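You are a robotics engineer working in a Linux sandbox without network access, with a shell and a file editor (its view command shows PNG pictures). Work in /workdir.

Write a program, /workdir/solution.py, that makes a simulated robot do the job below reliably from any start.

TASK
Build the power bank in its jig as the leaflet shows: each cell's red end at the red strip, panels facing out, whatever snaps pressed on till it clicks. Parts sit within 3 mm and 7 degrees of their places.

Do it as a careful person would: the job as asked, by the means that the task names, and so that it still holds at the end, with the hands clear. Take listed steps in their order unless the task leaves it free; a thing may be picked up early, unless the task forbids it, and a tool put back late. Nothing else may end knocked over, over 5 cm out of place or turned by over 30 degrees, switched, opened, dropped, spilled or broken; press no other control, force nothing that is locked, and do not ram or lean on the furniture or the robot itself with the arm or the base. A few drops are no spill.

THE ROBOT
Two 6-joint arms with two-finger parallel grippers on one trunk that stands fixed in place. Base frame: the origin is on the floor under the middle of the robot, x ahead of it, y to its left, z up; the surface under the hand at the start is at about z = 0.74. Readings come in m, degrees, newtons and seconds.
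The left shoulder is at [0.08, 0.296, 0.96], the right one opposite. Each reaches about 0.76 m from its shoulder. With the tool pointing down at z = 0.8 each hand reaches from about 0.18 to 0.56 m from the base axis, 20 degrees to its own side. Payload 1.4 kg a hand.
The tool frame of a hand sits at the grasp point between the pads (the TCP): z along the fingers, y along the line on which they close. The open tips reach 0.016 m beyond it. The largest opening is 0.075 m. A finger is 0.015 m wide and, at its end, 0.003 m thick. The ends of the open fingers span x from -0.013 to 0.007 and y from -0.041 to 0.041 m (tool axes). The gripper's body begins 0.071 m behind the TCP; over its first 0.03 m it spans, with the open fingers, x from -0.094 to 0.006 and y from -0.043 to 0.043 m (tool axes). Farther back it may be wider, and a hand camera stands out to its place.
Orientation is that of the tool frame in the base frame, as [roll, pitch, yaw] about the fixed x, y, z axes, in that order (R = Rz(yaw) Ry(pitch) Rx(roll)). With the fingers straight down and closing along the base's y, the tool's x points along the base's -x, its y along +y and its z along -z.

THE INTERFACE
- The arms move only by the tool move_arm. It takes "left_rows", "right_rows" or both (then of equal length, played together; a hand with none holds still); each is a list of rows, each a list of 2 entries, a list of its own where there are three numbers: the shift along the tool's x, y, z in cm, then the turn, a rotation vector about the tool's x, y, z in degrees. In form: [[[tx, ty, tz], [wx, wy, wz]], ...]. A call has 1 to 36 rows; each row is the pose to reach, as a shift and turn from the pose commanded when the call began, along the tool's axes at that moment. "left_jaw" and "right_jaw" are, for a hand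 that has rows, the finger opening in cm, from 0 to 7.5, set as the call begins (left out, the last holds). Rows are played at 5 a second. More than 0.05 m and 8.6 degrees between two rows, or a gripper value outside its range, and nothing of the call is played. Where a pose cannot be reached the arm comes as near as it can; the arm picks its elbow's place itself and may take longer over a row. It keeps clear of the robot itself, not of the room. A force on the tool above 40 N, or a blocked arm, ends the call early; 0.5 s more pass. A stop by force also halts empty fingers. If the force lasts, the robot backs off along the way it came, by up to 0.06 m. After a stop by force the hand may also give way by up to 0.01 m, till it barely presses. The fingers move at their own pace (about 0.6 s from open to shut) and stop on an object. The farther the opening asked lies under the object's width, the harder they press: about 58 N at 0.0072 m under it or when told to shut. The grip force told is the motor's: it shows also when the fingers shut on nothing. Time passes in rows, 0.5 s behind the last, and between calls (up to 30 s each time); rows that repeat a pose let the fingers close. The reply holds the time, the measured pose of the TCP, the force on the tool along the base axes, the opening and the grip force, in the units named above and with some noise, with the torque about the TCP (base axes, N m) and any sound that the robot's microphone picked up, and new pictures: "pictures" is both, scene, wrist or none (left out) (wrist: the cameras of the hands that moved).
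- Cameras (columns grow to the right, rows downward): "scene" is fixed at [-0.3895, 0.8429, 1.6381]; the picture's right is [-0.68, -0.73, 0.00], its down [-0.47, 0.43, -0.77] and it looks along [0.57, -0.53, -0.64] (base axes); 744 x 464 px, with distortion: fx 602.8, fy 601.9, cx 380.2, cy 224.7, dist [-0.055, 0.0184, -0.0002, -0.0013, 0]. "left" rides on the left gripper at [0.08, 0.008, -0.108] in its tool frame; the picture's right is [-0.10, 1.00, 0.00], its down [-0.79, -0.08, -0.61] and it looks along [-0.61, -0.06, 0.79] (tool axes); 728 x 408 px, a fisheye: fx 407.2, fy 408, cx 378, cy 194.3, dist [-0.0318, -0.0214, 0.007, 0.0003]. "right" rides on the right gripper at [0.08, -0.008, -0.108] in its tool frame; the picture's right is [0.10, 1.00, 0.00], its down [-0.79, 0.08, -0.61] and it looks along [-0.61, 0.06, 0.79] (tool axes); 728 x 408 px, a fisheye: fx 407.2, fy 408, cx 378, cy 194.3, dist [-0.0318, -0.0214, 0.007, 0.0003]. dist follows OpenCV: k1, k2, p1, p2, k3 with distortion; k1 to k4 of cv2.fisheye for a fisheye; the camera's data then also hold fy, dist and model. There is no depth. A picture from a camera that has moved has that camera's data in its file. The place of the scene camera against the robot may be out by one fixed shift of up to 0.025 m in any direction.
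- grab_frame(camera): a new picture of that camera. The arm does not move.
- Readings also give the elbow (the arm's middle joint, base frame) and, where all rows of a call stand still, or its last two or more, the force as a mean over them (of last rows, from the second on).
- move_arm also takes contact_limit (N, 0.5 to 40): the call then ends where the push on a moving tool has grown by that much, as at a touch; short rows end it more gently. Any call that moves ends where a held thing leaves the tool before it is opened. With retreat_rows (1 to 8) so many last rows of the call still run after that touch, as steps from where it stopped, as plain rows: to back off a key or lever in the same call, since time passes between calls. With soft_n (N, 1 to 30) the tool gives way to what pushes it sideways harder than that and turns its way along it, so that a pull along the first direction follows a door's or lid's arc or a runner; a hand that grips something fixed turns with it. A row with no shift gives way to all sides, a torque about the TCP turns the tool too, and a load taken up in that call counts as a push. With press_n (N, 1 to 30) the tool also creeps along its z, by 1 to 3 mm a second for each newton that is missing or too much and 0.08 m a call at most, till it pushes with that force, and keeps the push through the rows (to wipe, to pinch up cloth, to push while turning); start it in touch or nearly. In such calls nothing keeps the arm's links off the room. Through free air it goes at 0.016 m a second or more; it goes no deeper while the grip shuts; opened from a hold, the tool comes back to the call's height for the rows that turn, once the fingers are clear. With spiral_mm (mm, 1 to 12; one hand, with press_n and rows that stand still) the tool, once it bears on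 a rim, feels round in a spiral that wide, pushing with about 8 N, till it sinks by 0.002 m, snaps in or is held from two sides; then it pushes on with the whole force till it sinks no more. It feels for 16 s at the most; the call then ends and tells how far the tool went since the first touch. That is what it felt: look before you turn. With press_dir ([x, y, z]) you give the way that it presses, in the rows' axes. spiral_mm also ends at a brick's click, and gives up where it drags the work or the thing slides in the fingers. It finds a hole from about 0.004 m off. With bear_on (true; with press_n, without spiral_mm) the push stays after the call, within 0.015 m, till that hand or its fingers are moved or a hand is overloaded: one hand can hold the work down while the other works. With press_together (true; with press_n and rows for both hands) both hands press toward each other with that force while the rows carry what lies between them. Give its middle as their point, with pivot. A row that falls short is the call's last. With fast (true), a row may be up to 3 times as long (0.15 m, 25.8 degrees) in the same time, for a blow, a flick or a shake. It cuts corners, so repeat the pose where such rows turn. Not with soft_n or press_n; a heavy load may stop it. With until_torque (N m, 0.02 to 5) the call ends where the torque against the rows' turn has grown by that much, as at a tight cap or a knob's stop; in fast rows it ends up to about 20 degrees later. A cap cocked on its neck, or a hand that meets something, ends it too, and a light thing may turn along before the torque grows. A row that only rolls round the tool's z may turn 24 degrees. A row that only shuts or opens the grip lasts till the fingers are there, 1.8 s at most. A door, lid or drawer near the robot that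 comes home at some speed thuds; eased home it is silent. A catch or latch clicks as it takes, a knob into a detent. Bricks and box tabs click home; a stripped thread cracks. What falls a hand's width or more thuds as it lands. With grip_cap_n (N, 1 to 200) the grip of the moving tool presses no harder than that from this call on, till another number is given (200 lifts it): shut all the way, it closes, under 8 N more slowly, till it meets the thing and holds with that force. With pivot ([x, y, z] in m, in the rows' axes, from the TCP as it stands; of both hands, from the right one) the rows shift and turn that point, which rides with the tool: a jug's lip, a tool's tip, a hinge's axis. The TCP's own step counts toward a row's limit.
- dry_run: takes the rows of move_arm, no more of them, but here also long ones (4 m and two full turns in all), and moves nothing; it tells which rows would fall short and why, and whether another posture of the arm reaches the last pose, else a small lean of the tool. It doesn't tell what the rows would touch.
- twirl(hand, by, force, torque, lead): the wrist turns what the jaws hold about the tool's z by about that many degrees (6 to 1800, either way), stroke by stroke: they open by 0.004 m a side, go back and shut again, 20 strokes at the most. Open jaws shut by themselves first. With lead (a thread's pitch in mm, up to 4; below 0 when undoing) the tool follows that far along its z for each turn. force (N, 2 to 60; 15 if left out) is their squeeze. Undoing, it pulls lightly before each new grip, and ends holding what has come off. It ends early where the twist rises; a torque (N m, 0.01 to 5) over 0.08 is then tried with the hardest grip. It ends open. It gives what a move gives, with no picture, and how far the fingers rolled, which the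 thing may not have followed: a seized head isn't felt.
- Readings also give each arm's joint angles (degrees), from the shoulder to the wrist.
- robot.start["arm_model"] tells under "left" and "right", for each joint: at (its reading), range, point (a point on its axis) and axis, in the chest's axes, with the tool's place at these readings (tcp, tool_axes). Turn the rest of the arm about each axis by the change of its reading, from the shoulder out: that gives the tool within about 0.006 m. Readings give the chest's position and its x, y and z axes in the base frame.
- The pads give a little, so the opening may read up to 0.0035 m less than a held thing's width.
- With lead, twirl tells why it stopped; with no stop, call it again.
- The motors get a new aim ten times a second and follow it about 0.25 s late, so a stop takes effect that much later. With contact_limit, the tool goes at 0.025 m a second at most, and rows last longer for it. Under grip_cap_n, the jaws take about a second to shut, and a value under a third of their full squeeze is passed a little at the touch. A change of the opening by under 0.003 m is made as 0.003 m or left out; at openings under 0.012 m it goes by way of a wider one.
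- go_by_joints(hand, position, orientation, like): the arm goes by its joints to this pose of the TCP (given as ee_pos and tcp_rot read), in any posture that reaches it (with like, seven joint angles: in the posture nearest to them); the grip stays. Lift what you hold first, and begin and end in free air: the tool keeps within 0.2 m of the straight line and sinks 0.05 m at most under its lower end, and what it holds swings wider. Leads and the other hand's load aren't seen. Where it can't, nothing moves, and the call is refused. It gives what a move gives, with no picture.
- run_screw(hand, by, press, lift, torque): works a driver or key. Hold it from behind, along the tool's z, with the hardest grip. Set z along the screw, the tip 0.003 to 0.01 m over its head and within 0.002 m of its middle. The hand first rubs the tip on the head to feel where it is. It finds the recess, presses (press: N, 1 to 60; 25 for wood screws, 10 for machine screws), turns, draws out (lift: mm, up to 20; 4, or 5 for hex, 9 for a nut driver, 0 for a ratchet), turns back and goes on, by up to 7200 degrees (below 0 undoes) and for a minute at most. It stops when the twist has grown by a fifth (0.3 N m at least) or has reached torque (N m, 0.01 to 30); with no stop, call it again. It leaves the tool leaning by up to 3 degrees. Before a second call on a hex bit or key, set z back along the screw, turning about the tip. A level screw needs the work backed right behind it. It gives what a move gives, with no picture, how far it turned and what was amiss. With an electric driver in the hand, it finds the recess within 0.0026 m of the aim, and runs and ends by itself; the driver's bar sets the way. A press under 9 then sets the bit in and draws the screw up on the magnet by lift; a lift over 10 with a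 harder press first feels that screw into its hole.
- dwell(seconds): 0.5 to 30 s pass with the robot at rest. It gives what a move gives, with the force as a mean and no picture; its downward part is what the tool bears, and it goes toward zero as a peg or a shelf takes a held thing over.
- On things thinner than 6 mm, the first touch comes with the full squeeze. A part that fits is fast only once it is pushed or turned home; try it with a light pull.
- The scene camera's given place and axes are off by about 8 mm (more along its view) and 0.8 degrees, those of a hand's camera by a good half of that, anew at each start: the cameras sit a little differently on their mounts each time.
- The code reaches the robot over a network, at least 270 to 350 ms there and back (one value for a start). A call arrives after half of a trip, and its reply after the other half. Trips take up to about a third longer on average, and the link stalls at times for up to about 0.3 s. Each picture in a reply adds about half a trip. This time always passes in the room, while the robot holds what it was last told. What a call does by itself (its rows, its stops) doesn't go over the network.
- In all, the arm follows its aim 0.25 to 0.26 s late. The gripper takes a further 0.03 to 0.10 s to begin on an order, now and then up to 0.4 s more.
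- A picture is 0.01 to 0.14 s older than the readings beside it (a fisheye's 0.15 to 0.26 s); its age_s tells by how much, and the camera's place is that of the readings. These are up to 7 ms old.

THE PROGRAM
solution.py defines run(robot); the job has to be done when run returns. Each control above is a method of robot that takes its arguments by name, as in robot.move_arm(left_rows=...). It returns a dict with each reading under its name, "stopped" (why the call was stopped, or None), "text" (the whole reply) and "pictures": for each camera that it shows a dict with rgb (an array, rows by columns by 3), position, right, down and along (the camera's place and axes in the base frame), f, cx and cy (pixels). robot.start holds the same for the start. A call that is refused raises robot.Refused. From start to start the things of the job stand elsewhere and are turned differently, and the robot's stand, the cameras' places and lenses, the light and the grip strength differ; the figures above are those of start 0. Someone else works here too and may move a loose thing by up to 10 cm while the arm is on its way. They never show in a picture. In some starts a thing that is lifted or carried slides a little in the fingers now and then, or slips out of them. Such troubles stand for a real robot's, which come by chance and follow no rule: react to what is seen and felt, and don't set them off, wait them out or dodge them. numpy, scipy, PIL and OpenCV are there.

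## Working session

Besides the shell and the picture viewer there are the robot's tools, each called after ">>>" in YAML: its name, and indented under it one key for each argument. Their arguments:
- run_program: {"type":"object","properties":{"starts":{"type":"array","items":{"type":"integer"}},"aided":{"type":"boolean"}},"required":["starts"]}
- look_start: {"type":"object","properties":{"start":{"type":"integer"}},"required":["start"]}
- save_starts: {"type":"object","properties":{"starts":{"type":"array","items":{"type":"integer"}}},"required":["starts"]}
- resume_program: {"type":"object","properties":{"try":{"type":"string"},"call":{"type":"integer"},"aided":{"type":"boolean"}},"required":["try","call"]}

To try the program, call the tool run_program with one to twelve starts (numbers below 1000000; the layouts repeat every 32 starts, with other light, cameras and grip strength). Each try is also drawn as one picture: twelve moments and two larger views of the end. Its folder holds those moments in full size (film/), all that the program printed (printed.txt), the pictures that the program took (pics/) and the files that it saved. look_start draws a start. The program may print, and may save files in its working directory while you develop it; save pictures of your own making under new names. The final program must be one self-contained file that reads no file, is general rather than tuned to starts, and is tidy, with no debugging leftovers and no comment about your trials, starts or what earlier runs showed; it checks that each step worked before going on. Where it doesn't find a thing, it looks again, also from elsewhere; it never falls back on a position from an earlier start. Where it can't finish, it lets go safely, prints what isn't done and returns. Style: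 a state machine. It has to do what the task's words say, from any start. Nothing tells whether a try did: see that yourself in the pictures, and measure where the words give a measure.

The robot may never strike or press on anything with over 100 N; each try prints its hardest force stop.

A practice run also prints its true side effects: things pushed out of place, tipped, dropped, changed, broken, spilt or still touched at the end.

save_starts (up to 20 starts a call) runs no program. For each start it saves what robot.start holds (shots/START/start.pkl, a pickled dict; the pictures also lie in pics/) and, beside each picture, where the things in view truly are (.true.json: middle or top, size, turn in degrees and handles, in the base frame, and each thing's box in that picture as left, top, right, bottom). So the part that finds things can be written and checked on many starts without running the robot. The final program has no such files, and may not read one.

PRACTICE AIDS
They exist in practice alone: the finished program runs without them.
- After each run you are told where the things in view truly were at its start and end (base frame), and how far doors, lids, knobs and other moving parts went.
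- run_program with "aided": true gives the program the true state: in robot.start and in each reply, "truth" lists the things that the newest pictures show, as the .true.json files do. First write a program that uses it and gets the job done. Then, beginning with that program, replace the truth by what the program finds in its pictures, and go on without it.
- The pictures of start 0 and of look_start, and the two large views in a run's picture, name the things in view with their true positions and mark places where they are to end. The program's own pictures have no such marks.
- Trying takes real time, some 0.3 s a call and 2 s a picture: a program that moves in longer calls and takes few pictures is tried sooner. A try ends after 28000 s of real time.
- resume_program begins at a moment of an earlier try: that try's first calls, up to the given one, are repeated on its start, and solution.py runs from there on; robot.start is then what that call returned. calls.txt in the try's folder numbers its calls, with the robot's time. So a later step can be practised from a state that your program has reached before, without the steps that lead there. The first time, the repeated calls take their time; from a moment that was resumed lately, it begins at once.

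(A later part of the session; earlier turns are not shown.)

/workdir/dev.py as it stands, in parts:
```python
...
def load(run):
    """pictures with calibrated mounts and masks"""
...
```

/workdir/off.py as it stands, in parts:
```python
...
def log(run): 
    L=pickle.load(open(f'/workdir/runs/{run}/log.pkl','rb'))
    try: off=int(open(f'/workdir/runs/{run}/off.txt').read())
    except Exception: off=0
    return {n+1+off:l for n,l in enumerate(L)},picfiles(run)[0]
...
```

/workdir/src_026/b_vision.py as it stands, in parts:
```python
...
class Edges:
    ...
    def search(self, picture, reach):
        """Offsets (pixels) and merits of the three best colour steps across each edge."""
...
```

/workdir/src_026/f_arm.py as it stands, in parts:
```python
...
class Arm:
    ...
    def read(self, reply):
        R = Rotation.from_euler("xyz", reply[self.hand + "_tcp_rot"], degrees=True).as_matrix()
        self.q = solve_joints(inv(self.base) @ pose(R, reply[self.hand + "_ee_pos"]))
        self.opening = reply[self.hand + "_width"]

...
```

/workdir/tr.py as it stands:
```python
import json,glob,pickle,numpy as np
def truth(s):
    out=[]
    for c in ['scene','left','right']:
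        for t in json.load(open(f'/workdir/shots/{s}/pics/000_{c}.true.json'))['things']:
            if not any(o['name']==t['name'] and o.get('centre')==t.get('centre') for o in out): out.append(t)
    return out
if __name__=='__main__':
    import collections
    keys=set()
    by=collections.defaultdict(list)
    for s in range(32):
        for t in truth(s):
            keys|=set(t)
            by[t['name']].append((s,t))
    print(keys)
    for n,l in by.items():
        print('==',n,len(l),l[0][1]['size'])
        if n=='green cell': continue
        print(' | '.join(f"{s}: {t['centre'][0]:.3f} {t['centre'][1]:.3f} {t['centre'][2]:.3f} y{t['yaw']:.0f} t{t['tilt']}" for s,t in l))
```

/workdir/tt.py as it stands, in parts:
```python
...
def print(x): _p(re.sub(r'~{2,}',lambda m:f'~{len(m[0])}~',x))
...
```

```bash
cd /workdir && cat tt.py off.py show.py trace.py tail.py ex/rep.py | head -250; ls runs 2>/dev/null | tail -3; ls
```

```text
import sys,re,glob
_p=print
def print(x): _p(re.sub(r'~{2,}',lambda m:f'~{len(m[0])}~',x))
V='-v' in sys.argv; last=None
for pat in sys.argv[1:]:
  for d in sorted(glob.glob('/workdir/runs/'+pat+('' if 'start' in pat else '*'))):
    print('== '+d.split('/')[-1]); o=''
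    for l in open(d+'/trace.txt'):
        w=l.split(); n=w[0]; k=w[1]
        if k=='rub': last=w
        if k=='hop': last=None
        if k in('fit','settle','reexamine','PLAN','grip','gauge','landed'): continue
        if k=='inspect': o+=f'{n}{w[2][:7]} {w[3][0]} {w[4]} {"D " if w[5]!="final" else ""}{w[6]} {w[7]}: '
        elif k=='hop': o+=f'{w[5]},{w[6]},{w[10]}/{w[11]} ' if w[10]!=w[11] else f'{w[5]},{w[6]},{w[7]} '
        elif k=='rub': o+=f'~{w[7]},{w[8]},{w[9]} ' if V else '~'
        elif k=='rubbed': o+=f'{last[7]},{last[8]},{last[12]}/{last[13]} ' if last and not V else ''; o+='IN ' if w[2]=='True' else 'OUT '; last=None
        elif k=='TRUE': o+='<'+' '.join(w[6:])+'> '
        elif k=='measure': o+='' if w[2]=='True' else 'm? '
        elif k=='press': o+=('SNAP ' if w[2]=='True' else f'nosnap({w[3][0]},{w[4]}) ')
        elif k=='in_seat': o+=f'see{w[2]}[{" ".join(w[5:8])}] '
        elif k=='END':
            if w[2]=='tap': o+=f'{w[3]}{"" if w[4]=="done" else "?"} '
            else: print(o+w[4]+' '+w[5]); o=''
        elif k=='!!' and l.strip().endswith('heard: snap'): o+='s '
        elif l.split(None,1)[1].startswith('** insert -> bring'): o+='| '
        else: print(o+re.sub(r'\(est.*','',' '.join(w))[:150]); o=''
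    if o: print(o)
# offline access to a run's states and pictures
import sys,glob,pickle,json,os,time
from show import picfiles
_src=''.join(open(f).read() for f in sorted(glob.glob('/workdir/src/*.py')))
open('/tmp/_all.py','w').write(_src); exec(compile(_src,'/tmp/_all.py','exec'),globals())
_t=open('/workdir/tail.py').read(); exec(_t[:_t.index('#TRACE')],globals())
from dev import overlay
from functools import lru_cache
@lru_cache(8)
def log(run): 
    L=pickle.load(open(f'/workdir/runs/{run}/log.pkl','rb'))
    try: off=int(open(f'/workdir/runs/{run}/off.txt').read())
    except Exception: off=0
    return {n+1+off:l for n,l in enumerate(L)},picfiles(run)[0]
def state(run,call,name=''):
    F=[f for f in sorted(glob.glob(f'/workdir/runs/{run}/st/*{name}.pkl'),key=lambda f:(os.path.basename(f)[:4],os.path.getmtime(f))) if int(os.path.basename(f)[:4])<=call]
    return _load(F[-1])
def view_of(job,run,call):
    L,P=log(run); r=L[call][2]; (h,p),=r['pictures'].items()
    for a in job.rig.arms: a.read(r)
    arm=[a for a in job.rig.arms if a.hand==h][0]
    _Dev.truth=r.get('truth') or []
    return View(arm,{**p,'rgb':cv2.imread(P[call])[...,::-1]}).mask_fingers()
def draw(view,items,s=3,crop=True,gain=1.3,pad=25):
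    return overlay(view,[visible_edges(view,sh,T,view.up,ot).pixels for sh,T,ot in items],s,crop,gain,pad=pad)
def save(ims,path='/workdir/v/a.png',cols=3):
    H=max(i.shape[0] for i in ims); rows=[np.hstack([np.pad(i,((0,H-i.shape[0]),(0,4),(0,0))) for i in ims[k:k+cols]]) for k in range(0,len(ims),cols)]
    W=max(r.shape[1] for r in rows); cv2.imwrite(path,np.vstack([np.pad(r,((0,4),(0,W-r.shape[1]),(0,0))) for r in rows]))
_load=_load; V=_v; U=_U; true=_true; Dev=_Dev
import sys,cv2,numpy as np,glob,pickle,os
from mont import mont
def picfiles(run):
    """call number -> file"""
    L=pickle.load(open(f'/workdir/runs/{run}/log.pkl','rb')); F=sorted(f for f in glob.glob(f'/workdir/runs/{run}/pics/*.png') if not os.path.basename(f).startswith('000'))
    off=0
    try: off=int(open(f'/workdir/runs/{run}/off.txt').read())
    except Exception: pass
    C=[n+1+off for n,(_,_,r) in enumerate(L) for c in r['pictures']]
    return dict(zip(C,F[-len(C):])),len(C),len(F)
if __name__=='__main__':
    ims=[]; crop=(100,660,40,408); s=1.0; cols=3
    for a in sys.argv[1:]:
        if a.startswith('crop='): crop=eval(a[5:]); continue
        if a.startswith('s='): s=float(a[2:]); continue
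        if a.startswith('cols='): cols=int(a[5:]); continue
        run,calls=a.split(':'); P,n,m=picfiles(run)
        if n!=m: print('mismatch',n,m)
        for c in calls.split(','):
            k=min(P,key=lambda k:abs(k-int(c))); im=cv2.imread(P[k])[::-1,::-1][crop[2]:crop[3],crop[0]:crop[1]]
            im=cv2.resize(im,None,fx=s,fy=s,interpolation=cv2.INTER_CUBIC); cv2.putText(im,f'{run[4:]}:{k}',(4,14),0,.5,(255,255,255),1); ims.append(im)
    while len(ims)%cols and len(ims)>cols: ims.append(ims[0]*0)
    cv2.imwrite('/workdir/v/a.png',np.vstack([np.hstack(ims[i:i+cols]) for i in range(0,len(ims),cols)]))
def _report(job,name,nxt,dt):
    c=job.carry; nx=nxt and nxt.__name__
    if name=='overview': _say('overview',_v(job.scene.housing.place*1e3),'trays',len(job.scene.trays),'missing',[k.name for k in job.kinds.values() if job.scene.missing(k)],f'{dt:.0f}s')
    elif name in('plan','inspect') and nx in('inspect','take'):
        G=job.part.kind.grasps.poses[c.index]
        _say(name.upper() if name=='plan' else name,job.part.kind.name.replace(' ','_'),c.arm.hand,f'c{c.cost:.1f}','final' if c.final else 'DETOUR',f'r{round(np.arcsin(c.pick[2,1])/DEG)} p{round(np.arcsin(-c.pick[2,0])/DEG)}','at',_v(G[:3,3]*1e3,0),'open',_v(c.opening*1e3),_true(job.part) if name=='inspect' else f"t={_Dev.last['t']:.0f}",f'{dt:.0f}s')
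    elif (name,nx) in (('check','choose'),('release','choose'),('tap','choose')): _say('END',name,job.kind.name.replace(' ','_'),'done' if job.step.done else 'open',f"t={_Dev.last['t']:.0f}")
    elif (name,nx) not in (('take','bring'),('take','put_down'),('put_down','plan'),('bring','insert'),('insert','release'),('release','check'),('choose','plan'),('choose','tap'),('choose','finish'),('finish','report'),('report',None)):
        _say('** %s -> %s'%(name,nx),'setbacks',job.step.setbacks,_true(job.part) if job.part else '')
_wrap(Rig,'settle',lambda s,r,arm,T,*a,**k:_say('  settle',_v(r*1e3),'bias',_v(arm.bias*1e3)))
_wrap(Rig,'grip',lambda s,r,arm,jaw:_say('  grip',_v(jaw*1e3),'->',_v(arm.opening*1e3),'F',_Dev.last[arm.hand+'_gripper_force']))
_wrap(Rig,'press',lambda s,r,arm,point,n:_say('  press',s.snaps>n,arm.hand,f'p{round(np.arcsin(-arm.pose[2,0])/DEG)}'))
_wrap(Job,'touch_down',lambda j,r,o:_say('  hop',_v(o[:2]*1e3),'->',_v(r*_U[:4]),'ends',_v(j.landing()[1]*1e3),'F',_Dev.last[j.arm.hand+'_contact_force']))
_wrap(Job,'slide',lambda j,r,o,p=(0,0):_say('  rub',_v(o[:2]*1e3),_v(p),'->',_v(r[0]*_U[:4]),'ends',_v(r[1]*1e3),'F',_Dev.last[j.arm.hand+'_contact_force']))
_wrap(Job,'rub_in',lambda j,r:_say('  rubbed',r))
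_ex=Scene.examine
def _examine(s,view,part,mm=1.0):
    T=part.pose; r=_ex(s,view,part,mm); j=_Dev.job; by=_sys._getframe(1).f_code.co_name
    if by in('reexamine','in_seat'): _say('  '+by,_v(r,2),'d',_v(to_twist(inv(T)@part.pose)*_U),_true(part) if by=='in_seat' else '')
    return r
Scene.examine=_examine
_fs=fit_shape
def fit_shape(picture,shape,prior,cov,*a,**k):
    f=_fs(picture,shape,prior,cov,*a,**k); j=_Dev.job
    if j and j.carry and _sys._getframe(1).f_code.co_name in('gauge','sight'):
        _say('    fit','housing' if shape is j.scene.housing.shape else 'part' if j.part and shape is j.part.shape else 'tray',f'{f.score:.2f} n{f.count} d',_v(to_twist(inv(prior)@f.T)*_U))
    return f
_wrap(Job,'measure',lambda j,r,view:_say('  measure',r,_v(to_twist(inv(j.frame@j.goal)@j.arm.held)*_U),_true(j.part)))
_g=Job.gauge
def _gauge(j,view):
    g=view.arm.grasp; _g(j,view); _say('   gauge d',_v(to_twist(g@inv(view.arm.grasp))*_U),_true(j.part) if _sys._getframe(1).f_code.co_name=='take' else '')
Job.gauge=_gauge
_hi=Halted.__init__
def _halted(s,*a): _hi(s,*a); _say('** HALTED',str(a[0])[:150])
Halted.__init__=_halted
_ch=Job.choose
def choose(j):
    r=_ch(j)
    return j.finish if _STOP and j.steps.index(j.step)>=_STOP else r
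Job.choose=choose
for _n in 'overview choose plan search inspect take put_down put_aside bring insert release tap check recover give_up finish report'.split(): _state(_n)
def _setup(job): pass


# ================= development shim
import pickle as _pk, time as _time, os as _os, io as _io, sys as _sys
np.set_printoptions(precision=3, suppress=True, linewidth=170)
_U=np.r_[[1e3]*3,[1/DEG]*3]
_KNOWN=('ee_pos','tcp_rot','contact_force','ft_torque','width','gripper_force','joint angles','elbow','mean force','chest','joints allow','stops so far')
_TN={'lid':'power bank lid','bar':'yellow cell bar','cell':'green cell','red strip':'red contact strip','black strip':'black contact strip','port panel':'orange port panel','circuit board':'green circuit board','lamp panel':'white lamp panel','display':'charge display','button':'red lamp button'}
class _Dev:
    n=0; log=None; lines=[]; truth=[]; job=None; last=None
def _say(*a):
    _Dev.lines.append(f'[{_Dev.n}] '+' '.join(map(str,a)))
    with open('trace.txt','a') as f: f.write(_Dev.lines[-1]+'\n')
def _v(x,d=1): return ' '.join(f'{v:.{d}f}' for v in np.ravel(x))
class _Robot:
    def __init__(s,robot): s._r=robot; s.start=robot.start; s.Refused=robot.Refused; _Dev.log=[]
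    def __getattr__(s,name):
        def f(**k):
            r=getattr(s._r,name)(**k); _Dev.n+=1; _Dev.last=r; r['wall']=_time.time()
            _Dev.log.append((name,k,{**r,'pictures':{c:{a:b for a,b in p.items() if a!='rgb'} for c,p in (r.get('pictures') or {}).items()}}))
            if r.get('truth'): _Dev.truth=r['truth']
            x=[l for l in r['text'].split('\n') if not l.startswith('t:') and not any(w in l.split(':')[0] for w in _KNOWN) and 'picture' not in l and l.strip()]
            if x: _say('   !!',' / '.join(x)[:300])
            return r
        return f
class _P(_pk.Pickler):
    def persistent_id(s,o):
        if isinstance(o,_Robot): return ('robot',)
        if isinstance(o,Kind): return ('kind',o.name)
        if isinstance(o,type) and globals().get(o.__name__) is o and o.__module__==Job.__module__: return ('cls',o.__name__)
        if isinstance(o,View) and not any(o is g[0] for g in getattr(_Dev.job,'glances',[])): return ('none',)
    def reducer_override(s,o):
        if type(o).__module__==Job.__module__ and not isinstance(o,type) and not callable(o): return (_os.path.basename.__call__ and __import__('copyreg').__newobj__ and __import__('copyreg')._reconstructor,(type(o),object,None),o.__dict__)
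        return NotImplemented
class _UP(_pk.Unpickler):
    def persistent_load(s,p):
        return s.robot if p[0]=='robot' else s.kinds[p[1]] if p[0]=='kind' else globals()[p[1]] if p[0]=='cls' else None
def _dump(job,state):
    _os.makedirs('st',exist_ok=True)
    with open(f'st/{_Dev.n:04d}_{state}.pkl','wb') as f: _P(f).dump(job)
def _load(path,robot=None):
    u=_UP(open(path,'rb')); u.robot=robot; u.kinds=kinds_in_order(); return u.load()
def _true(part):
    c=[t for t in _Dev.truth if t['name']==_TN[part.kind.name]]
    if not c: return ''
    t=min(c,key=lambda t:norm(part.place-t['centre']))
    return f"true {_v(np.array(t['centre'])*1e3,0)} y{t['yaw']:.0f} t{t['tilt']} (est {_v(part.place*1e3)})"
def _wrap(cls,name,after):
    old=getattr(cls,name,None)
    if old is None: return
    def new(self,*a,**k):
        r=old(self,*a,**k); after(self,r,*a,**k); return r
    new.__name__=name; setattr(cls,name,new)
def _state(name):
    old=getattr(Job,name)
    def new(self):
        _dump(self,name); t=_time.process_time(); r=old(self); _report(self,name,r,_time.process_time()-t); return r
    new.__name__=name; setattr(Job,name,new)
#TRACE
def run(robot):
    rb=_Robot(robot)
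    try:
        if _RESUME:
            job=_load(_RESUME,rb); _Dev.n=int(_os.path.basename(_RESUME)[:4]); state=getattr(job,_os.path.basename(_RESUME)[5:-4])
        else:
            job=Job(rb); state=job.overview
        _Dev.job=job; _setup(job); job.run(state)
    finally:
        _pk.dump(_Dev.log,open('log.pkl','wb'))
# repeat insertion with artificial errors; only some steps
_ONLY=[0,1,8,10,11,12,14,15]
def _setup(job):
    job.steps=[s for i,s in enumerate(job.steps) if i in _ONLY]; job.step=job.steps[0]
_ins=Job.insert; _rng=np.random.default_rng(1)
def insert(j):
    if not getattr(j.step,'tested',0):
        j.step.tested=1; F=j.frame
        for k in range(1):
            e=_rng.normal(size=2)*1.3; j.frame=F@shift(*e*MM)
            j.rub_in(); j.rig.look(j.arm); _say('TRUE e',_v(e),_true(j.part).split('(')[0])
            j.frame=F
            m=j.landing()[0]; j.rig.relax(j.arm)
            j.rig.play(j.arm,j.rig.line(j.arm,j.tool_at((*m[:2],j.kind.guides.entry+12*MM,0)),4*MM))
        return j.bring
    return _ins(j)
Job.insert=insert
MOST_SETBACKS=2
026_start6
026_start8
026_start9
aims.py
bak
build.py
cover.py
crops.py
dev.py
dq.py
ed.py
ex
fh2.py
finger.pkl
fitfinger.py
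fithousing.py
fitparts.py
fittray.py
fr3.py
fric.py
fric2.py
hviews.pkl
hviews2.pkl
kcal.py
kin0.py
mont.py
off.py
ortho.py
pics
plot.py
runs
shots
show.py
solution.py
src
src_020
src_021
src_026
start0
t.py
t2.py
tail.py
tfind.py
tplan.out
tplan.py
tr.py
trace.py
treach.py
tri.py
tsnap.py
tt.py
tt.sh
v
vis0.py
```

```bash
cd /workdir && python3 tt.py -v 026_start11 | cut -c1-900 | head -8; python3 tt.py -v 026_start9 | cut -c1-700 | head -3
```

```text
== 026_start11
[24] overview 469.7 89.9 740.0 trays 2 missing [] 46s
[26]red_str l c1.5 r-15 p0: 0.8,-4.2,8.6/8.8 ~0.5,-4.1,8.8 ~2.0,-4.1,8.7 ~-1.2,-4.2,8.9 ~4.0,-1.8,8.2 ~0.1,-2.2,7.3 ~3.7,-1.7,7.9 ~-0.7,-1.1,7.7 ~3.3,0.1,8.3 ~-1.3,-0.5,7.7 ~1.9,0.2,7.8 ~0.2,-0.1,7.3 ~2.0,-0.2,8.3 ~-3.1,-1.0,6.5 ~0.5,0.8,7.3 ~-4.4,0.9,6.7 ~0.7,0.3,7.3 ~-4.4,-1.0,6.8 ~0.6,-0.1,6.7 ~-3.1,0.8,6.8 ~0.5,-0.9,6.9 OUT <507 107 765 y90 t0> -1.4,-3.8,9.1/8.4 ~-1.9,-4.6,8.9 ~1.5,-4.5,8.7 ~-2.4,-3.9,8.9 ~1.2,-3.1,8.9 ~-2.8,-3.6,8.7 ~1.5,-1.8,7.8 ~-2.4,-1.1,6.6 ~0.5,0.0,7.2 ~-2.3,0.0,6.9 ~0.3,0.2,7.1 ~-1.5,0.5,6.7 ~0.7,0.3,6.9 ~-2.0,0.8,6.6 ~0.9,0.4,7.0 ~-1.3,-0.1,6.7 ~0.6,-0.1,7.2 ~-3.5,0.1,6.9 ~0.8,0.0,7.0 ~-3.3,0.6,6.4 ~0.8,-1.2,7.2 OUT | -2.2,-5.3,8.9/8.0 ~-2.6,-6.7,9.1 ~1.2,-5.7,9.0 ~-3.4,-5.6,8.6 ~1.3,-2.9,8.7 ~-2.7,-2.5,8.9 ~1.3,0.1,7.5 ~-2.6,1.1,6.6 ~0.9,1.3,6.9 ~-2.8,0.9,6.5 ~0.6,1.5,7.3 ~-0.6,1.9,6.8 ~1.2,0.4,6.5 ~-2.5,1.0,6.3 ~2.6,1.2,7.2 ~-1.0,1.1,7.4 ~2.8,0.5,7.0 ~-0.9,
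[132] ** give_up -> finish setbacks 3.0 true 298 9 749 y90 t0 
== 026_start9
[24] overview 520.2 39.4 740.0 trays 2 missing [] 40s
[26]red_str l c3.9 r30 p-6: 0.2,-6.2,9.8/8.9 ~-2.3,-7.3,9.8 OUT <550 59 767 y90 t0> -1.7,-6.1,10.3/9.8 ~-3.1,-7.5,10.4 OUT | -0.6,-3.7,10.5/9.7 ~-2.9,-6.0,9.8 ~0.9,-4.7,10.0 ~-3.0,-4.5,9.8 ~1.2,-3.4,10.1 ~-4.5,-2.3,9.6 ~1.6,-1.0,8.6 ~-1.7,-0.5,8.4 ~2.1,-0.5,3.1 IN see0.51[-0.8 -0.2 2.6] done t=166
```

```bash
cd /workdir && sed -n 1,200p runs/026_start11/trace.txt | grep -v "^\[[0-9]*\]   rub " | cut -c1-220 | head -50; ls runs/026_start11/ runs/026_start11/film
```

```text
[24] overview 469.7 89.9 740.0 trays 2 missing [] 46s
[24] PLAN red_strip left c1.5 final r-15 p0 at 0 0 17 open 17.3 t=42 1s
[26]     fit tray 0.68 n482 d 3.6 1.8 -0.4 0.1 -0.3 -0.1
[26]   reexamine 0.67 0.52 d 2.6 -0.3 0.2 0.0 -0.2 -0.4 
[26] inspect red_strip left c1.5 final r-15 p0 at 0 0 17 open 17.3 true 640 430 757 y-71 t0 (est 641.7 427.2 756.8) 1s
[28]   settle 0.4 -0.0 -1.8 bias 0.3 -0.0 -1.4
[33]   settle 2.3 0.0 5.3 bias 0.8 -0.5 4.0
[34]   grip 0.0 -> 2.6 F 54.0
[36]     fit part 0.80 n44 d -0.0 0.0 0.3 -0.0 0.1 -0.1
[36]    gauge d 0.0 -0.0 -0.0 0.0 -0.0 -0.0 true 627 426 799 y-71 t14 (est 628.5 422.9 798.0)
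[39]     fit part 0.43 n32 d 0.7 0.0 -0.2 -0.0 0.0 0.0
[39]     fit part 0.30 n31 d 3.2 0.0 -1.2 0.0 -1.7 0.0
[39]    gauge d 0.0 -0.0 -0.0 0.0 -0.0 0.0 
[39]     fit housing 0.77 n819 d 0.8 -0.2 -0.8 0.1 -0.1 -0.0
[39]   measure True 1.8 -1.4 31.4 -0.3 0.2 0.3 true 508 109 789 y90 t0 (est 506.3 108.5 788.5)
[42]   settle -2.1 1.6 -0.2 bias -0.2 -2.1 -0.9
[43]     fit part 0.58 n55 d 0.8 0.1 -0.3 0.2 0.4 -0.0
[43]    gauge d 0.0 -0.0 -0.0 -0.0 -0.0 0.0 
[43]     fit housing 0.72 n876 d 0.6 -0.4 -0.1 -0.2 0.1 -0.2
[43]   measure True -1.5 -2.5 16.8 -0.6 0.4 0.1 true 509 105 775 y90 t1 (est 507.4 104.9 774.2)
[44]   hop 0.0 -4.0 -> 0.8 -4.2 8.7 0.1 ends 8.6 8.8 F [-2.7, 2.7, 1.6]
[64]   rubbed False
[65] TRUE e 0.4 1.1 true 507 107 765 y90 t0 
[69]     fit part 0.58 n32 d 0.4 -0.0 0.1 -0.1 -0.1 -0.0
[69]    gauge d 0.0 -0.0 -0.0 -0.0 0.0 0.0 
[69]     fit housing 0.77 n807 d 0.4 0.6 -0.4 -0.1 -0.1 0.0
[69]   measure True 0.6 0.2 28.3 -0.1 -0.2 -0.0 true 507 107 786 y90 t0 (est 505.4 107.3 785.5)
[71]   settle -0.1 -0.1 -1.1 bias -0.0 -0.3 -3.4
[72]     fit part 0.53 n34 d 0.1 -0.0 0.3 -0.1 -0.1 -0.0
[72]    gauge d 0.0 -0.0 -0.0 0.0 0.0 0.0 
[72]     fit housing 0.76 n784 d 0.6 0.5 -0.2 -0.0 -0.1 0.0
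[72]   measure True 0.5 0.1 17.9 -0.0 -0.2 -0.0 true 507 107 776 y90 t0 (est 505.6 106.9 775.3)
[73]   hop 0.0 -4.0 -> -1.4 -3.8 8.8 -0.1 ends 9.1 8.4 F [2.7, -1.2, 4.7]
[93]   rubbed False
[93] ** insert -> bring setbacks 1.0 true 506 107 765 y90 t0 (est 505.6 106.9 775.3)
[95]     fit part 0.47 n31 d 0.8 0.0 -0.2 -0.0 0.0 0.0
[95]     fit part 0.44 n30 d 3.3 0.0 -0.3 -0.0 -0.4 0.0
[95]    gauge d 0.0 -0.0 -0.0 -0.0 0.0 0.0 
[95]     fit housing 0.78 n817 d -1.2 -0.4 -0.2 -0.0 -0.1 0.4
[95]   measure True -4.3 -1.9 31.1 -0.4 0.2 -0.2 true 508 102 789 y90 t1 (est 506.7 104.0 788.5)
[98]   settle -0.8 -0.4 0.2 bias 1.6 0.0 -2.0
[99]     fit part 0.49 n33 d 0.7 0.0 0.1 -0.1 -0.0 -0.1
[99]     fit part 0.40 n32 d 4.4 -0.0 0.4 -0.1 0.0 -0.1
[99]    gauge d 0.0 -0.0 -0.0 -0.0 -0.0 -0.0 
[99]     fit housing 0.77 n780 d -0.9 -0.1 -0.1 0.0 -0.1 0.4
[99]   measure True -0.3 -1.4 17.1 -0.0 0.0 -0.2 true 507 106 775 y90 t0 (est 506.3 107.8 774.6)
[100]   hop 0.0 -4.0 -> -2.2 -5.3 8.5 -0.0 ends 8.9 8.0 F [0.0, -0.2, 3.7]
[120]   rubbed False
[120] ** insert -> bring setbacks 2.0 true 508 106 765 y90 t1 (est 506.3 107.8 774.6)
[122]     fit part 0.59 n32 d 0.1 -0.0 0.3 -0.1 0.0 -0.1
runs/026_start11/:
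calls.txt
film
film.png
log.pkl
pics
printed.txt
solution.py
st
trace.txt

runs/026_start11/film:
00_0s.png
01_19s.png
02_31s.png
03_83s.png
04_102s.png
05_123s.png
06_140s.png
07_166s.png
08_197s.png
09_233s.png
10_261s.png
11_294s.png
```

```bash
cd /workdir && cat tplan.py; cut -c1-330 tplan.out | head -40
```

```text
from off import *
from off import _TN
from tr import truth
ST=pickle.load(open('shots/0/start.pkl','rb'))
K=kinds_in_order()
KN={0:(.42,.09),1:(.47,.09),2:(.47,.04),6:(.52,.04),9:(.52,.04),13:(.47,-.01),16:(.42,-.01),17:(.47,-.01),20:(.52,.09),24:(.42,.09),25:(.42,-.01),30:(.42,.09)}
def hguess(s):
    if s in KN: return KN[s]
    T=truth(s); g=lambda n:[t['centre'] for t in T if t['name']==n][0]
    r,b,l=g('red contact strip'),g('green circuit board'),g('power bank lid')
    x=min(np.median([r[0]-.11,b[0]+.005,l[0]-.115]),l[0]-.095); y=np.median([r[1]-.31,b[1]+.31,l[1]])
    return min((.42,.47,.52),key=lambda v:abs(v-x)),min((-.01,.04,.09),key=lambda v:abs(v-y))
def tpose(t,k):
    T=pose(rot(Z*t['yaw']*DEG),t['centre'])
    if k in('display','button') and t['tilt']>60: T=T@turn(Y,np.pi/2)
    return T
def scene(s):
    arms=[Arm(h,ST) for h in SIDE]; S=Scene(arms); S.housing=Body(housing_shape(),pose(rot(-Z*np.pi/2),(*hguess(s),.74))); S.refresh()
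    for t in truth(s):
        for k in K:
            if _TN[k]==t['name']: S.parts.append(Body(K[k].shape,tpose(t,k),K[k])); S.parts[-1].t=t
    for k,sh in (('red strip',cell_tray_shape()),('circuit board',part_tray_shape())):
        g=S.loose(K[k])
        if g:
            T=g[0].pose.copy(); T[2,3]=.74
            if k=='red strip':
                b=S.loose(K['black strip'])
                if b and apply(inv(T),b[0].place)[1]>0: T=T@HALF_TURN
            S.trays.append(Body(sh,T))
    return S
if __name__=='__main__':
  for s in map(int,sys.argv[1:]):
    S=scene(s); o=[]; t0=time.time()
    for k,kind in K.items():
        l=[]
        for seat in kind.seats:
            pls=[Planner(S,p,seat) for p in S.loose(kind)]
            if not pls: l.append('?'); continue
            cs=[pl.direct(pl.part.pose,pl.arms) for pl in pls]
            if cheapest(cs).cost>DETOUR+1: cs=[pl.plan(pl.part.pose,pl.arms) for pl in pls]
            c=cheapest(cs); p=pls[cs.index(c)].part
            if np.isfinite(c.cost):
                roll=abs(np.arcsin(c.pick[2,1]))/DEG
                l.append(f'{c.arm.hand[0]}{c.cost:.0f}'+('' if c.final else 'D')+(f'r{roll:.0f}' if roll>1 else ''))
            else: l.append(f'XXX({p.place[0]:.2f},{p.place[1]:.2f})')
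            p.seat=seat; S.refresh(); S.merge(p)
        o.append(k[:3]+' '+','.join(l))
    print(s,hguess(s),' '.join(o),f'{time.time()-t0:.0f}s',flush=True)
0 (0.42, 0.09) red l1r5 bla l0 cel l1,l1,l1,l1,l1,l4D cir r1 dis r1 lam l0 por r0 bar r0,r1 lid l0r10 but r2r5 12s
1 (0.47, 0.09) red l1r5 bla l0 cel l1,l1,l1,l1r5,l2r5,l4D cir r1 dis r1 lam l0r5 por r0 bar r1,r2 lid l1r15 but l0 9s
2 (0.47, 0.04) red l1r5 bla l0 cel l1,l1r5,l2,l4r10,l4D,l4D cir r1 dis r0 lam l3r20 por r0 bar r0,r1r10 lid l1r15 but r8Dr15 11s
3 (0.42, -0.01) red l1 bla l0 cel l1,l1,l1,l1,l1r5,l4D cir r1 dis r0 lam r1 por r0 bar r0,r0 lid r2r20 but r0 10s
4 (0.42, 0.04) red l0 bla l0 cel l1,l1,l1,l1,l4D,l4Dr5 cir r1 dis r2 lam l1r5 por r0 bar r0,r0 lid l1r20 but r1 12s
5 (0.47, 0.09) red l0 bla l0 cel l1,l1,l1,l1,l1r5,l4D cir r1 dis r1 lam l2r20 por r0 bar r1,r2r5 lid l1r10 but r2 8s
6 (0.52, 0.04) red l2r15 bla l1r5 cel l1,l1,l1,l4D,l4Dr5,l5D cir r1 dis r1 lam l3r20 por r1 bar r2r5,r4r15 lid l10r50 but r2r10 14s
7 (0.52, 0.09) red l3r25 bla l1r15 cel l1,l1,l1r5,l4D,l4D,l4D cir r2 dis l1 lam l0r5 por r1 bar r2,r5Dr5 lid l1r20 but XXX(0.77,-0.23) 15s
8 (0.47, 0.09) red l1r5 bla l1 cel l1,l1,l1,l1,l1r15,l4D cir r1 dis r1 lam l1r5 por r0 bar r1,r2r10 lid l1r10 but l0 9s
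9 (0.52, 0.04) red l4r30 bla l2r20 cel l1,l1,l1,l1,l2r5,l4D cir r1 dis r1 lam l1r10 por r1 bar r1,r3 lid l7Dr20 but r2 9s
10 (0.52, -0.01) red l2r15 bla l1r5 cel l1,l1,l1,l2,r1,l4D cir r1 dis r0 lam r2 por r0 bar r1,r2r15 lid r5Dr15 but r2 9s
11 (0.52, 0.09) red l2r20 bla l1r10 cel l1,l1,l1,l1,l1r5,r2 cir r2 dis l1 lam l1r5 por r1 bar r2,r5Dr5 lid l2r25 but r3 5s
12 (0.52, 0.09) red l1r10 bla l0 cel l1,l1,l1,l1,l1,l4D cir r2 dis r1 lam l1r10 por r1 bar r2r5,r5Dr10 lid l1r15 but l2r10 6s
13 (0.47, -0.01) red l2r15 bla l1r5 cel l1,l1,l1r5,l4D,l4D,l4D cir r1 dis r1 lam l1r15 por r0 bar r0,r0 lid l2r20 but r2 10s
14 (0.47, 0.09) red l1r5 bla l0 cel l1,l1,l1,l1,l4D,l5Dr5 cir r1 dis r1 lam l1r15 por r0 bar r1,r2 lid l1r15 but l0 10s
15 (0.52, 0.09) red l1r15 bla l1r5 cel l1,l1,l1,l1r5,l4D,l4D cir r2 dis r2 lam l3r20 por r1 bar r2,r5Dr5 lid l1r20 but l0 11s
16 (0.42, -0.01) red l1 bla l2 cel l1,l1,l1,l1,l1r5,l4D cir r1 dis r6Dr10 lam r1 por r0 bar r0,r0 lid r1r20 but r0 14s
17 (0.47, -0.01) red l1r5 bla l0 cel l1,l1,l1,l1r5,r3r10,l4D cir r1 dis r0 lam r1 por r0 bar r0,r0r5 lid r5Dr15 but r1 8s
18 (0.42, -0.01) red l1 bla l0 cel l1,l1,l4r5,l4D,l4D,l5Dr5 cir r1 dis r1 lam r1 por r0 bar r0,r0 lid l1r10 but r0 12s
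19 (0.47, -0.01) red l1r10 bla l0 cel l1,l1,l1,l1,l4D,l4D cir r1 dis r0 lam r1 por r0 bar r0,r0r5 lid r2r10 but l0 19s
20 (0.52, 0.09) red l1r15 bla l1r5 cel l1,l1,l1,l1,l2r5,l4D cir r2 dis r1 lam l2r15 por r1 bar r2r5,r6Dr15 lid l3r30 but r3 32s
21 (0.52, 0.04) red l2r15 bla l1r5 cel l1,l3r5,l4D,l4D,l4D,l6D cir r1 dis r2r5 lam l1r15 por r1 bar r1,r3 lid l10r50 but l0 147s
22 (0.47, -0.01) red l1r5 bla l0 cel l1,l1,l1,l1,l3r5,l4D cir r1 dis r2 lam r1 por r0 bar r0,r0 lid r2r15 but r1 54s
23 (0.52, -0.01) red l2r10 bla l1 cel l1,l1,l4D,l4D,l4D,l4Dr5 cir r1 dis r0 lam l2r15 por r0 bar r1,r2 lid r3r15 but r2 63s
24 (0.42, 0.09) red l0 bla l0 cel l1,l1,l1,l1r5,l1,r1 cir r1 dis l0 lam l1r10 por r0 bar r0,r1 lid l0r10 but l0 10s
25 (0.42, -0.01) red l1 bla l0 cel l1,l1,l1,l1r5,l4D,l4D cir r1 dis r1 lam r1 por r0 bar r0,r0 lid r1r20 but r0 11s
26 (0.52, 0.09) red l2r15 bla l1r10 cel l1,l1,l1,l1r5,l2r5,l2r10 cir r2 dis l3r10 lam l1r10 por r1 bar r2,r5Dr5 lid l3r25 but l0 9s
27 (0.47, -0.01) red l1 bla l0 cel l1,l1,l1,l4D,l4D,l4Dr5 cir r1 dis r0 lam r1 por r0 bar r0,r0r5 lid r2r20 but r1 14s
28 (0.42, 0.09) red l0 bla l0 cel l1,l1,l1,l4D,l4D,l4Dr5 cir r1 dis r0 lam l0r5 por r0 bar r0,r1 lid l1r15 but l2r10 14s
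29 (0.42, -0.01) red l1 bla l0 cel l1,l1,l1,l1,r1,r4r15 cir r1 dis r0 lam r1 por r0 bar r0,r0 lid r1r10 but l0 12s
30 (0.42, 0.09) red l0 bla l0 cel l1,l1,l1,l1,l2,l4D cir r1 dis r5D lam l0r5 por r0 bar r0,r1 lid l1r15 but r2 13s
31 (0.52, 0.04) red l2r15 bla l1r5 cel l1,l4D,l4D,l4D,l4Dr5,l6Dr5 cir r1 dis r2 lam l2r10 por r1 bar r1,r3 lid l3r20 but r2 22s
```

```bash
cd /workdir && grep -n "lid" runs/026_start6/trace.txt | head -5; python3 - <<'E'
import re
L=open('/workdir/runs/026_start6/trace.txt').read().split('\n')
i=[k for k,l in enumerate(L) if 'inspect lid' in l][0]
print('\n'.join(l[:170] for l in L[i:i+16]))
from off import *
n=int(re.match(r'\[(\d+)',L[i])[1])
Lg,P=log('026_start6')
h='left' if 'left' in L[i] else 'right'
for k in range(n,n+18): print(k,Lg[k][2]['t'],Lg[k][2][h+'_width'],Lg[k][2][h+'_tcp_rot'],len(Lg[k][1].get(h+'_rows',[])))
E
```

```text
285:[276] PLAN lid left c10.6 final r-50 p13 at -4 0 24 open 22.9 t=546 3s
293:[282] inspect lid left c10.4 final r-50 p13 at -4 0 24 open 22.9 true 719 61 762 y86 t0 (est 715.0 64.6 760.9) 3s
[282] inspect lid left c10.4 final r-50 p13 at -4 0 24 open 22.9 true 719 61 762 y86 t0 (est 715.0 64.6 760.9) 3s
[286]   settle -0.9 -0.7 0.7 bias -2.1 1.7 -2.8
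[291]   settle -0.8 0.9 -0.7 bias -4.2 1.6 -6.0
[292]   grip 0.0 -> 16.9 F 54.4
[294]     fit part 0.03 n215 d 0.4 0.7 -0.5 0.2 -0.9 -0.2
[294]    gauge d 0.4 0.7 -0.5 0.2 -0.9 -0.2 true 677 69 773 y86 t3 (est 686.2 69.7 779.7)
[297]     fit part 0.11 n216 d 1.1 0.8 -4.8 0.5 -2.3 -0.0
[297]     fit part 0.11 n222 d 1.9 0.5 -5.6 0.2 -2.6 0.0
[297]    gauge d 0.7 0.1 -4.3 0.3 -1.5 0.1 
[297]     fit housing 0.00 n0 d 0.0 0.0 0.0 0.0 0.0 0.0
[297]   measure False -0.9 0.2 27.6 0.3 -1.4 0.5 true 534 42 819 y-90 t54 (est 521.6 41.5 809.0)
[299]     fit part 0.03 n217 d -1.3 0.5 -1.3 0.2 1.6 -0.2
[299]     fit part 0.02 n206 d 5.0 0.5 -3.8 0.2 -8.8 -0.1
[299]    gauge d -0.0 0.0 0.0 -0.0 -0.0 -0.0 
[299]     fit housing 0.14 n554 d 1.8 0.5 -0.0 -0.0 0.0 -0.3
[299]   measure False -2.7 -78.9 38.3 -0.9 0.5 0.1 true 456 45 828 y-90 t53 (est 442.5 43.2 819.7)
282 571.4 0.075 [178.6, 41.5, 175.4] 1
283 579.0 0.0232 [-127.7, 14.5, -80.6] 18
284 580.5 0.0232 [-127.5, 14.3, -80.4] 3
285 581.5 0.0232 [-127.5, 14.3, -80.6] 1
286 582.6 0.0232 [-127.6, 14.4, -80.4] 1
287 584.4 0.0232 [-127.3, 14.4, -80.2] 5
288 585.5 0.0232 [-127.2, 14.4, -80.2] 1
289 586.5 0.0232 [-127.2, 14.3, -80.2] 1
290 587.5 0.0232 [-127.0, 14.2, -80.1] 1
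291 588.5 0.0234 [-126.7, 14.0, -80.1] 1
292 589.8 0.0169 [-126.3, 13.7, -79.8] 1
293 592.2 0.0169 [-128.4, 15.0, -80.7] 8
294 593.3 0.0169 [-128.5, 15.0, -80.8] 1
295 601.8 0.0167 [177.4, 22.0, 150.1] 36
296 604.8 0.0167 [178.2, 21.5, 86.0] 11
297 605.8 0.0167 [178.2, 21.5, 86.0] 1
298 609.3 0.0167 [180.0, 19.9, 86.3] 8
299 610.3 0.0167 [179.9, 19.7, 86.2] 1
```

```bash
cd /workdir && cat > troll.py <<'E'
import glob,re,sys,collections
rows=[]
for d in sorted(sum([glob.glob(f'runs/{r}_*') for r in sys.argv[1:]],[])):
    try: L=open(d+'/trace.txt').read().split('\n')
    except: continue
    for k,l in enumerate(L):
        w=l.split()
        if len(w)>7 and w[1]=='inspect' and w[6][0]=='r':
            r=abs(int(w[6][1:]))
            g=[x for x in L[k+1:k+8] if ' grip 0.0' in x]; t=[x for x in L[k+1:k+9] if 'gauge d' in x and 'true' in x]
            if r>=10 and g and t: rows.append((w[2],r,float(g[0].split()[4]),re.search(r' t(\d+) ',t[0])[1],d[5:]))
by=collections.defaultdict(list)
for k,r,o,t,d in sorted(rows): by[k].append(f'r{r}:{o}/t{t}')
for k,v in by.items(): print(k,' '.join(v))
E
python3 troll.py 017 018 019 020 021 022 023 024 025 026
```

```text
bar r10:10.7/t6 r10:11.0/t2 r15:11.1/t1
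black_strip r15:2.6/t15
cell r10:16.9/t150 r20:16.9/t167
lamp_panel r10:2.8/t9 r10:2.9/t10 r10:2.9/t11 r10:2.9/t9 r10:3.0/t10 r10:3.0/t10 r10:3.2/t9 r15:2.8/t14 r15:3.0/t14 r15:3.1/t14 r20:2.8/t19 r20:2.9/t18 r20:2.9/t19
lid r10:13.8/t6 r10:14.6/t6 r10:14.8/t7 r10:14.8/t7 r15:13.6/t12 r15:13.8/t11 r15:15.4/t12 r15:15.4/t12 r15:15.6/t12 r20:16.1/t18 r20:16.1/t18 r20:16.3/t1 r30:17.2/t28 r45:17.3/t3 r50:16.9/t3
red_strip r10:2.4/t10 r10:2.4/t9 r10:2.5/t9 r10:2.5/t9 r10:2.5/t9 r10:2.5/t9 r10:2.6/t9 r10:2.6/t9 r10:2.6/t9 r10:2.6/t9 r15:2.5/t14 r15:2.5/t14 r15:2.6/t13 r15:2.6/t14 r15:2.6/t14 r15:2.6/t15 r25:2.5/t21 r30:3.4/t29
```

```bash
cd /workdir && cat > troll2.py <<'E'
import glob,re,sys,collections,pickle
for d in sorted(sum([glob.glob(f'runs/{r}_*') for r in sys.argv[1:]],[])):
    try: L=open(d+'/trace.txt').read().split('\n'); Lg=pickle.load(open(d+'/log.pkl','rb'))
    except: continue
    for k,l in enumerate(L):
        w=l.split()
        if len(w)>7 and w[1]=='inspect' and w[6][0]=='r' and w[2] in('lid','bar'):
            r=abs(int(w[6][1:]))
            if r<(5 if w[2]=='bar' else 15): continue
            o=[]
            for x in L[k+1:k+24]:
                if ' grip 0.0' in x or ('gauge d' in x or 'measure' in x) and 'true' in x:
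                    n=int(x.split()[0][1:-1]); t=re.search(r' t(\d+) ',x)
                    if n<=len(Lg): o.append(f"{Lg[n-1][2][w[3]+'_width']*1e3:.1f}"+(f"/t{t[1]}" if t else ''))
                if 'END' in x or 'inspect' in x: break
            print(d[5:],w[2],w[6],w[7],' '.join(o[:5]))
E
python3 troll2.py 017 018 019 020 021 022 023 024 025 026
```

```text
021_start10 bar r5 p7 10.8 10.8/t0 10.8/t5 10.8/t4 10.8/t4
021_start10 bar r15 p14 11.1 11.1/t1 11.1/t13 11.1/t12 11.1/t12
021_start10 lid r15 p-14 13.8 13.5/t11
021_start11 bar r-5 p35 10.9 10.9/t1 10.9/t4 10.9/t4
021_start11 lid r20 p13 16.1 13.3/t18 13.3/t0 13.3/t1 13.3/t0
021_start12 bar r-10 p34 10.7 10.7/t6 10.7/t2 10.7/t3 10.7/t2
021_start12 lid r-15 p-14 15.4 13.3/t12 13.3/t1 13.3/t2 13.3/t1
021_start14 lid r15 p0 15.4 13.4/t12 13.4/t1 13.4/t1 13.2/t1
021_start17 bar r5 p14 11.0 11.0/t0 11.0/t5 11.0/t4 11.0/t5
021_start17 lid r15 p-20 15.6 13.6/t12
021_start21 bar r-5 p0 11.0 11.0/t0
021_start21 lid r-45 p0 17.3 17.3/t3 17.3/t46 17.3/t48 17.3/t47
021_start5 bar r5 p14 10.9 10.9/t0 10.9/t5 10.9/t4 10.9/t4
026_start1 lid r-15 p-7 13.6 13.6/t12 13.6/t1 13.6/t2 13.6/t1
026_start2 bar r-9 p22 10.9 10.9/t1 10.9/t6 10.9/t6
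026_start20 bar r-5 p35 10.9 10.9/t0 10.9/t4 10.9/t4
026_start20 lid r30 p12 17.2 13.2/t28 13.2/t1 13.2/t2 13.2/t0
026_start3 lid r20 p20 16.1 13.4/t18 13.3/t1 13.3/t1 13.3/t0
026_start6 bar r10 p28 11.0 10.8/t2 10.8/t3 10.8/t2
026_start6 lid r-50 p13 16.9 16.9/t3 16.7/t54 16.7/t53 16.7/t54
026_start8 bar r-5 p21 10.8 10.8/t0 10.8/t4 10.8/t4
026_start9 lid r20 p33 16.3 16.1/t1
```

```bash
cd /workdir && python3 tt.py -v 026_start21 | grep circuit | cut -c1-1300; python3 - <<'E'
import re
L=open('/workdir/runs/026_start21/trace.txt').read().split('\n')
i=[k for k,l in enumerate(L) if 'inspect circ' in l][0]
print('\n'.join(l[:170] for l in L[i:i+26]))
from off import *
n=int(re.match(r'\[(\d+)',L[i])[1])
Lg,P=log('026_start21')
h='right'
for k in range(n+10,n+26): print(k,Lg[k][2]['t'],Lg[k][2][h+'_ee_pos'],Lg[k][2][h+'_joint angles'],len(Lg[k][1].get(h+'_rows',[])))
E
```

```text
[135]circuit r c2.2 r0 p-14: 2.3,-6.8,3.2/3.7 ~7.6,-15.7,-6.3 OUT <514 8 763 y-90 t2> 5.1,-13.6,-9.0/-10.3 ~-10.2,16.1,29.9 OUT | 1.2,-4.8,2.9/3.5 ~2.0,-6.0,2.6 ~1.7,-3.3,6.4 ~-3.0,-1.9,10.2 ~2.8,-5.5,3.0 ~3.1,-11.7,-3.0 OUT | 1.0,-5.3,2.3/2.9 ~1.2,-5.3,3.0 ~-2.2,6.2,16.2 ~5.4,-12.3,3.3 OUT [188] ** insert -> give_up setbacks 3.0 true 511 7 765 y-90 t2 
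[135] inspect circuit_board right c2.2 final r0 p-14 at 12 0 15 open 42.4 true 449 -262 761 y-95 t0 (est 448.7 -260.5 760.8) 1s
[137]   settle -0.7 0.4 -1.9 bias -0.6 0.3 -1.6
[139]   settle -0.4 0.4 -0.6 bias -1.6 1.2 -2.9
[140]   grip 0.0 -> 32.4 F 55.4
[142]     fit part 0.49 n299 d 1.9 0.0 2.6 0.2 9.3 -0.2
[142]    gauge d 1.9 0.0 2.6 0.2 9.3 -0.2 true 448 -263 805 y-95 t11 (est 447.3 -262.4 804.6)
[146]     fit part 0.35 n262 d 1.8 0.1 3.0 0.2 8.6 -0.2
[146]     fit part 0.39 n263 d 1.7 0.0 3.3 0.1 11.3 -0.2
[146]    gauge d -0.0 -0.0 0.0 -0.0 -0.0 0.0 
[146]     fit housing 0.60 n368 d -5.2 8.1 0.0 -0.0 0.2 -0.1
[146]   measure True 5.9 -11.5 17.0 -0.6 -0.1 0.1 true 510 4 776 y-90 t2 (est 510.3 6.6 774.1)
[149]   settle 11.8 3.8 2.9 bias 8.0 8.0 3.5
[150]     fit part 0.29 n279 d 2.0 -0.0 2.9 -0.0 6.1 -0.1
[150]     fit part 0.31 n274 d 1.8 0.0 3.5 0.1 8.7 -0.2
[150]    gauge d -0.0 -0.0 0.0 0.0 0.0 0.0 
[150]     fit housing 0.55 n414 d -3.9 2.7 -0.8 -0.2 0.2 0.1
[150]   measure True 6.0 -12.7 7.3 -0.5 -0.1 -0.2 true 508 4 767 y-90 t2 (est 509.0 7.9 764.9)
[151]   hop 2.5 0.0 -> 2.3 -6.8 3.5 -0.3 ends 3.2 3.7 F [3.2, 2.2, 0.8]
[152]   rub 2.3 -6.8 0.0 0.0 -> 7.6 -15.7 -6.3 0.1 ends -5.6 -7.0 F [2.8, 1.5, 1.8]
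[152]   rubbed False
[154] TRUE e 1.2 0.6 true 514 8 763 y-90 t2 
[159]     fit part 0.35 n260 d 1.8 0.0 3.2 0.2 8.1 -0.3
[159]     fit part 0.36 n260 d 1.4 -0.1 4.4 -0.1 11.4 -0.2
[159]    gauge d -0.0 -0.0 0.0 -0.0 0.0 0.0 
[159]     fit housing 0.59 n392 d 0.2 0.6 -0.6 -0.1 0.1 0.0
[159]   measure True 2.9 -10.0 19.2 0.1 0.3 -0.0 true 512 7 778 y-90 t2 (est 510.8 8.5 776.7)
145 283.6 [0.5183, -0.0033, 0.7895] [27.1, 78.6, 0.0, 22.1, 80.9, 84.6, 115.6] 1
146 284.7 [0.5182, -0.0033, 0.7894] [27.1, 78.6, 0.0, 22.1, 80.9, 84.6, 115.6] 1
147 287.6 [0.5204, -0.0016, 0.7844] [27.2, 80.2, 0.0, 20.1, 81.0, 84.6, 115.7] 5
148 288.6 [0.5189, -0.0027, 0.7796] [27.1, 79.3, 0.0, 23.0, 79.4, 84.6, 115.7] 1
149 289.6 [0.5179, -0.0012, 0.7799] [27.3, 78.7, 0.0, 24.0, 78.9, 84.6, 116.0] 1
150 290.6 [0.5179, -0.0013, 0.7797] [27.3, 78.8, 0.0, 24.0, 78.9, 84.6, 116.0] 1
151 293.5 [0.5242, 0.0011, 0.7755] [27.2, 79.8, 0.0, 22.9, 77.5, 84.4, 116.0] 7
152 294.7 [0.5162, -0.0035, 0.7665] [27.2, 83.6, 0.0, 17.1, 82.2, 84.6, 115.6] 2
153 295.8 [0.5231, 0.0008, 0.775] [27.3, 80.9, 0.0, 20.8, 78.9, 84.6, 115.9] 1
154 296.9 [0.523, 0.0008, 0.775] [27.3, 80.9, 0.0, 20.9, 78.9, 84.6, 115.9] 1
155 298.1 [0.523, 0.0029, 0.7761] [27.4, 79.5, 0.0, 23.4, 77.2, 84.3, 115.9] 1
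156 299.7 [0.5191, -0.0003, 0.7873] [27.4, 76.4, 0.0, 27.1, 77.2, 84.6, 115.9] 4
157 301.9 [0.5183, -0.0001, 0.7903] [27.4, 77.6, 0.0, 24.0, 79.3, 84.6, 115.9] 6
158 302.9 [0.5198, -0.0009, 0.7912] [27.3, 77.5, 0.0, 23.9, 79.4, 84.6, 115.9] 1
159 304.0 [0.5198, -0.0009, 0.7911] [27.3, 77.6, 0.0, 23.9, 79.4, 84.6, 115.9] 1
160 306.6 [0.5202, -0.0022, 0.7843] [27.1, 77.9, 0.0, 24.6, 78.4, 84.6, 115.7] 5
```

```bash
cd /workdir && cat > tgauge.py <<'E'
import glob,re,sys,collections
import numpy as np
by=collections.defaultdict(list)
for d in sorted(sum([glob.glob(f'runs/{r}_*') for r in sys.argv[1:]],[])):
    try: L=open(d+'/trace.txt').read().split('\n')
    except: continue
    for k,l in enumerate(L):
        w=l.split()
        if len(w)>7 and w[1]=='inspect' and w[6][0]=='r':
            t=[x for x in L[k+1:k+9] if 'gauge d' in x and 'true' in x]
            if t:
                g=np.array(t[0].split()[3:9],float); tilt=int(re.search(r' t(\d+) ',t[0])[1]); r=abs(int(w[6][1:]))
                by[w[2]].append((d[5:].replace('_start',':'),w[6],w[7],g,tilt,r))
for k,v in by.items():
    odd=[f'{d} {r} {p} d{g[0]:.0f},{g[2]:.0f},{g[4]:.0f} t{t}' for d,r,p,g,t,rr in v if abs(g[4])>2.5 or abs(g[0])>3 or abs(g[2])>3 or (t>rr+3 and k!='cell')]
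    print(k,len(v),'|',' ; '.join(odd))
E
python3 tgauge.py 021 022 023 024 025 026
```

```text
red_strip 37 | 
black_strip 31 | 
cell 86 | 021:10 r1 p35 d-0,3,-0 t8 ; 021:10 r6 p20 d1,3,-0 t9
circuit_board 36 | 021:10 r0 p0 d-1,1,4 t0 ; 021:11 r0 p7 d-1,2,8 t7 ; 021:11 r0 p36 d-2,0,4 t33 ; 021:15 r0 p0 d-0,1,4 t0 ; 021:19 r0 p0 d-1,1,3 t0 ; 021:21 r0 p-14 d1,1,3 t3 ; 021:5 r0 p0 d-0,2,4 t1 ; 025:1 r-1 p18 d-1,1,-0 t11 ; 025:5 r0 p0 d-0,1,3 t1 ; 026:1 r0 p14 d1,3,7 t11 ; 026:21 r0 p-14 d2,3,9 t11 ; 026:5 r0 p0 d-0,2,4 t0 ; 026:8 r0 p0 d-1,0,5 t1 ; 026:9 r0 p-14 d1,2,8 t9
display 30 | 021:10 r0 p8 d-0,2,-3 t0 ; 021:15 r0 p-43 d-1,-2,0 t90 ; 021:15 r0 p-37 d-0,1,2 t180 ; 021:21 r0 p-30 d-1,-2,-0 t90 ; 021:21 r0 p15 d-2,2,-0 t180 ; 021:21 r0 p-30 d0,0,0 t180 ; 021:21 r0 p0 d-0,1,0 t90 ; 021:21 r0 p-30 d0,-1,0 t90 ; 022:15 r0 p-42 d-1,-1,0 t89 ; 022:15 r0 p-30 d0,-1,0 t180 ; 022:15 r0 p-37 d1,-1,-1 t90 ; 022:15 r0 p-30 d0,-1,0 t180 ; 022:15 r0 p-30 d1,-0,0 t90 ; 022:16 r0 p38 d0,-1,1 t90 ; 022:16 r0 p-37 d-1,-1,-0 t180
lamp_panel 33 | 022:15 r-2 p3 d-0,-1,-0 t12 ; 022:15 r2 p3 d-0,-1,-0 t12 ; 022:3 r-7 p39 d-1,2,0 t15 ; 022:3 r8 p5 d-1,2,1 t18 ; 022:3 r0 p32 d0,-0,-0 t15
port_panel 24 | 
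bar 30 | 021:11 r-5 p35 d-4,-2,0 t1 ; 026:6 r10 p28 d-4,1,0 t2
lid 20 | 026:3 r20 p20 d1,-5,0 t18 ; 026:5 r10 p14 d1,-3,1 t7
button 14 | 026:2 r0 p30 d2,2,-1 t94
```

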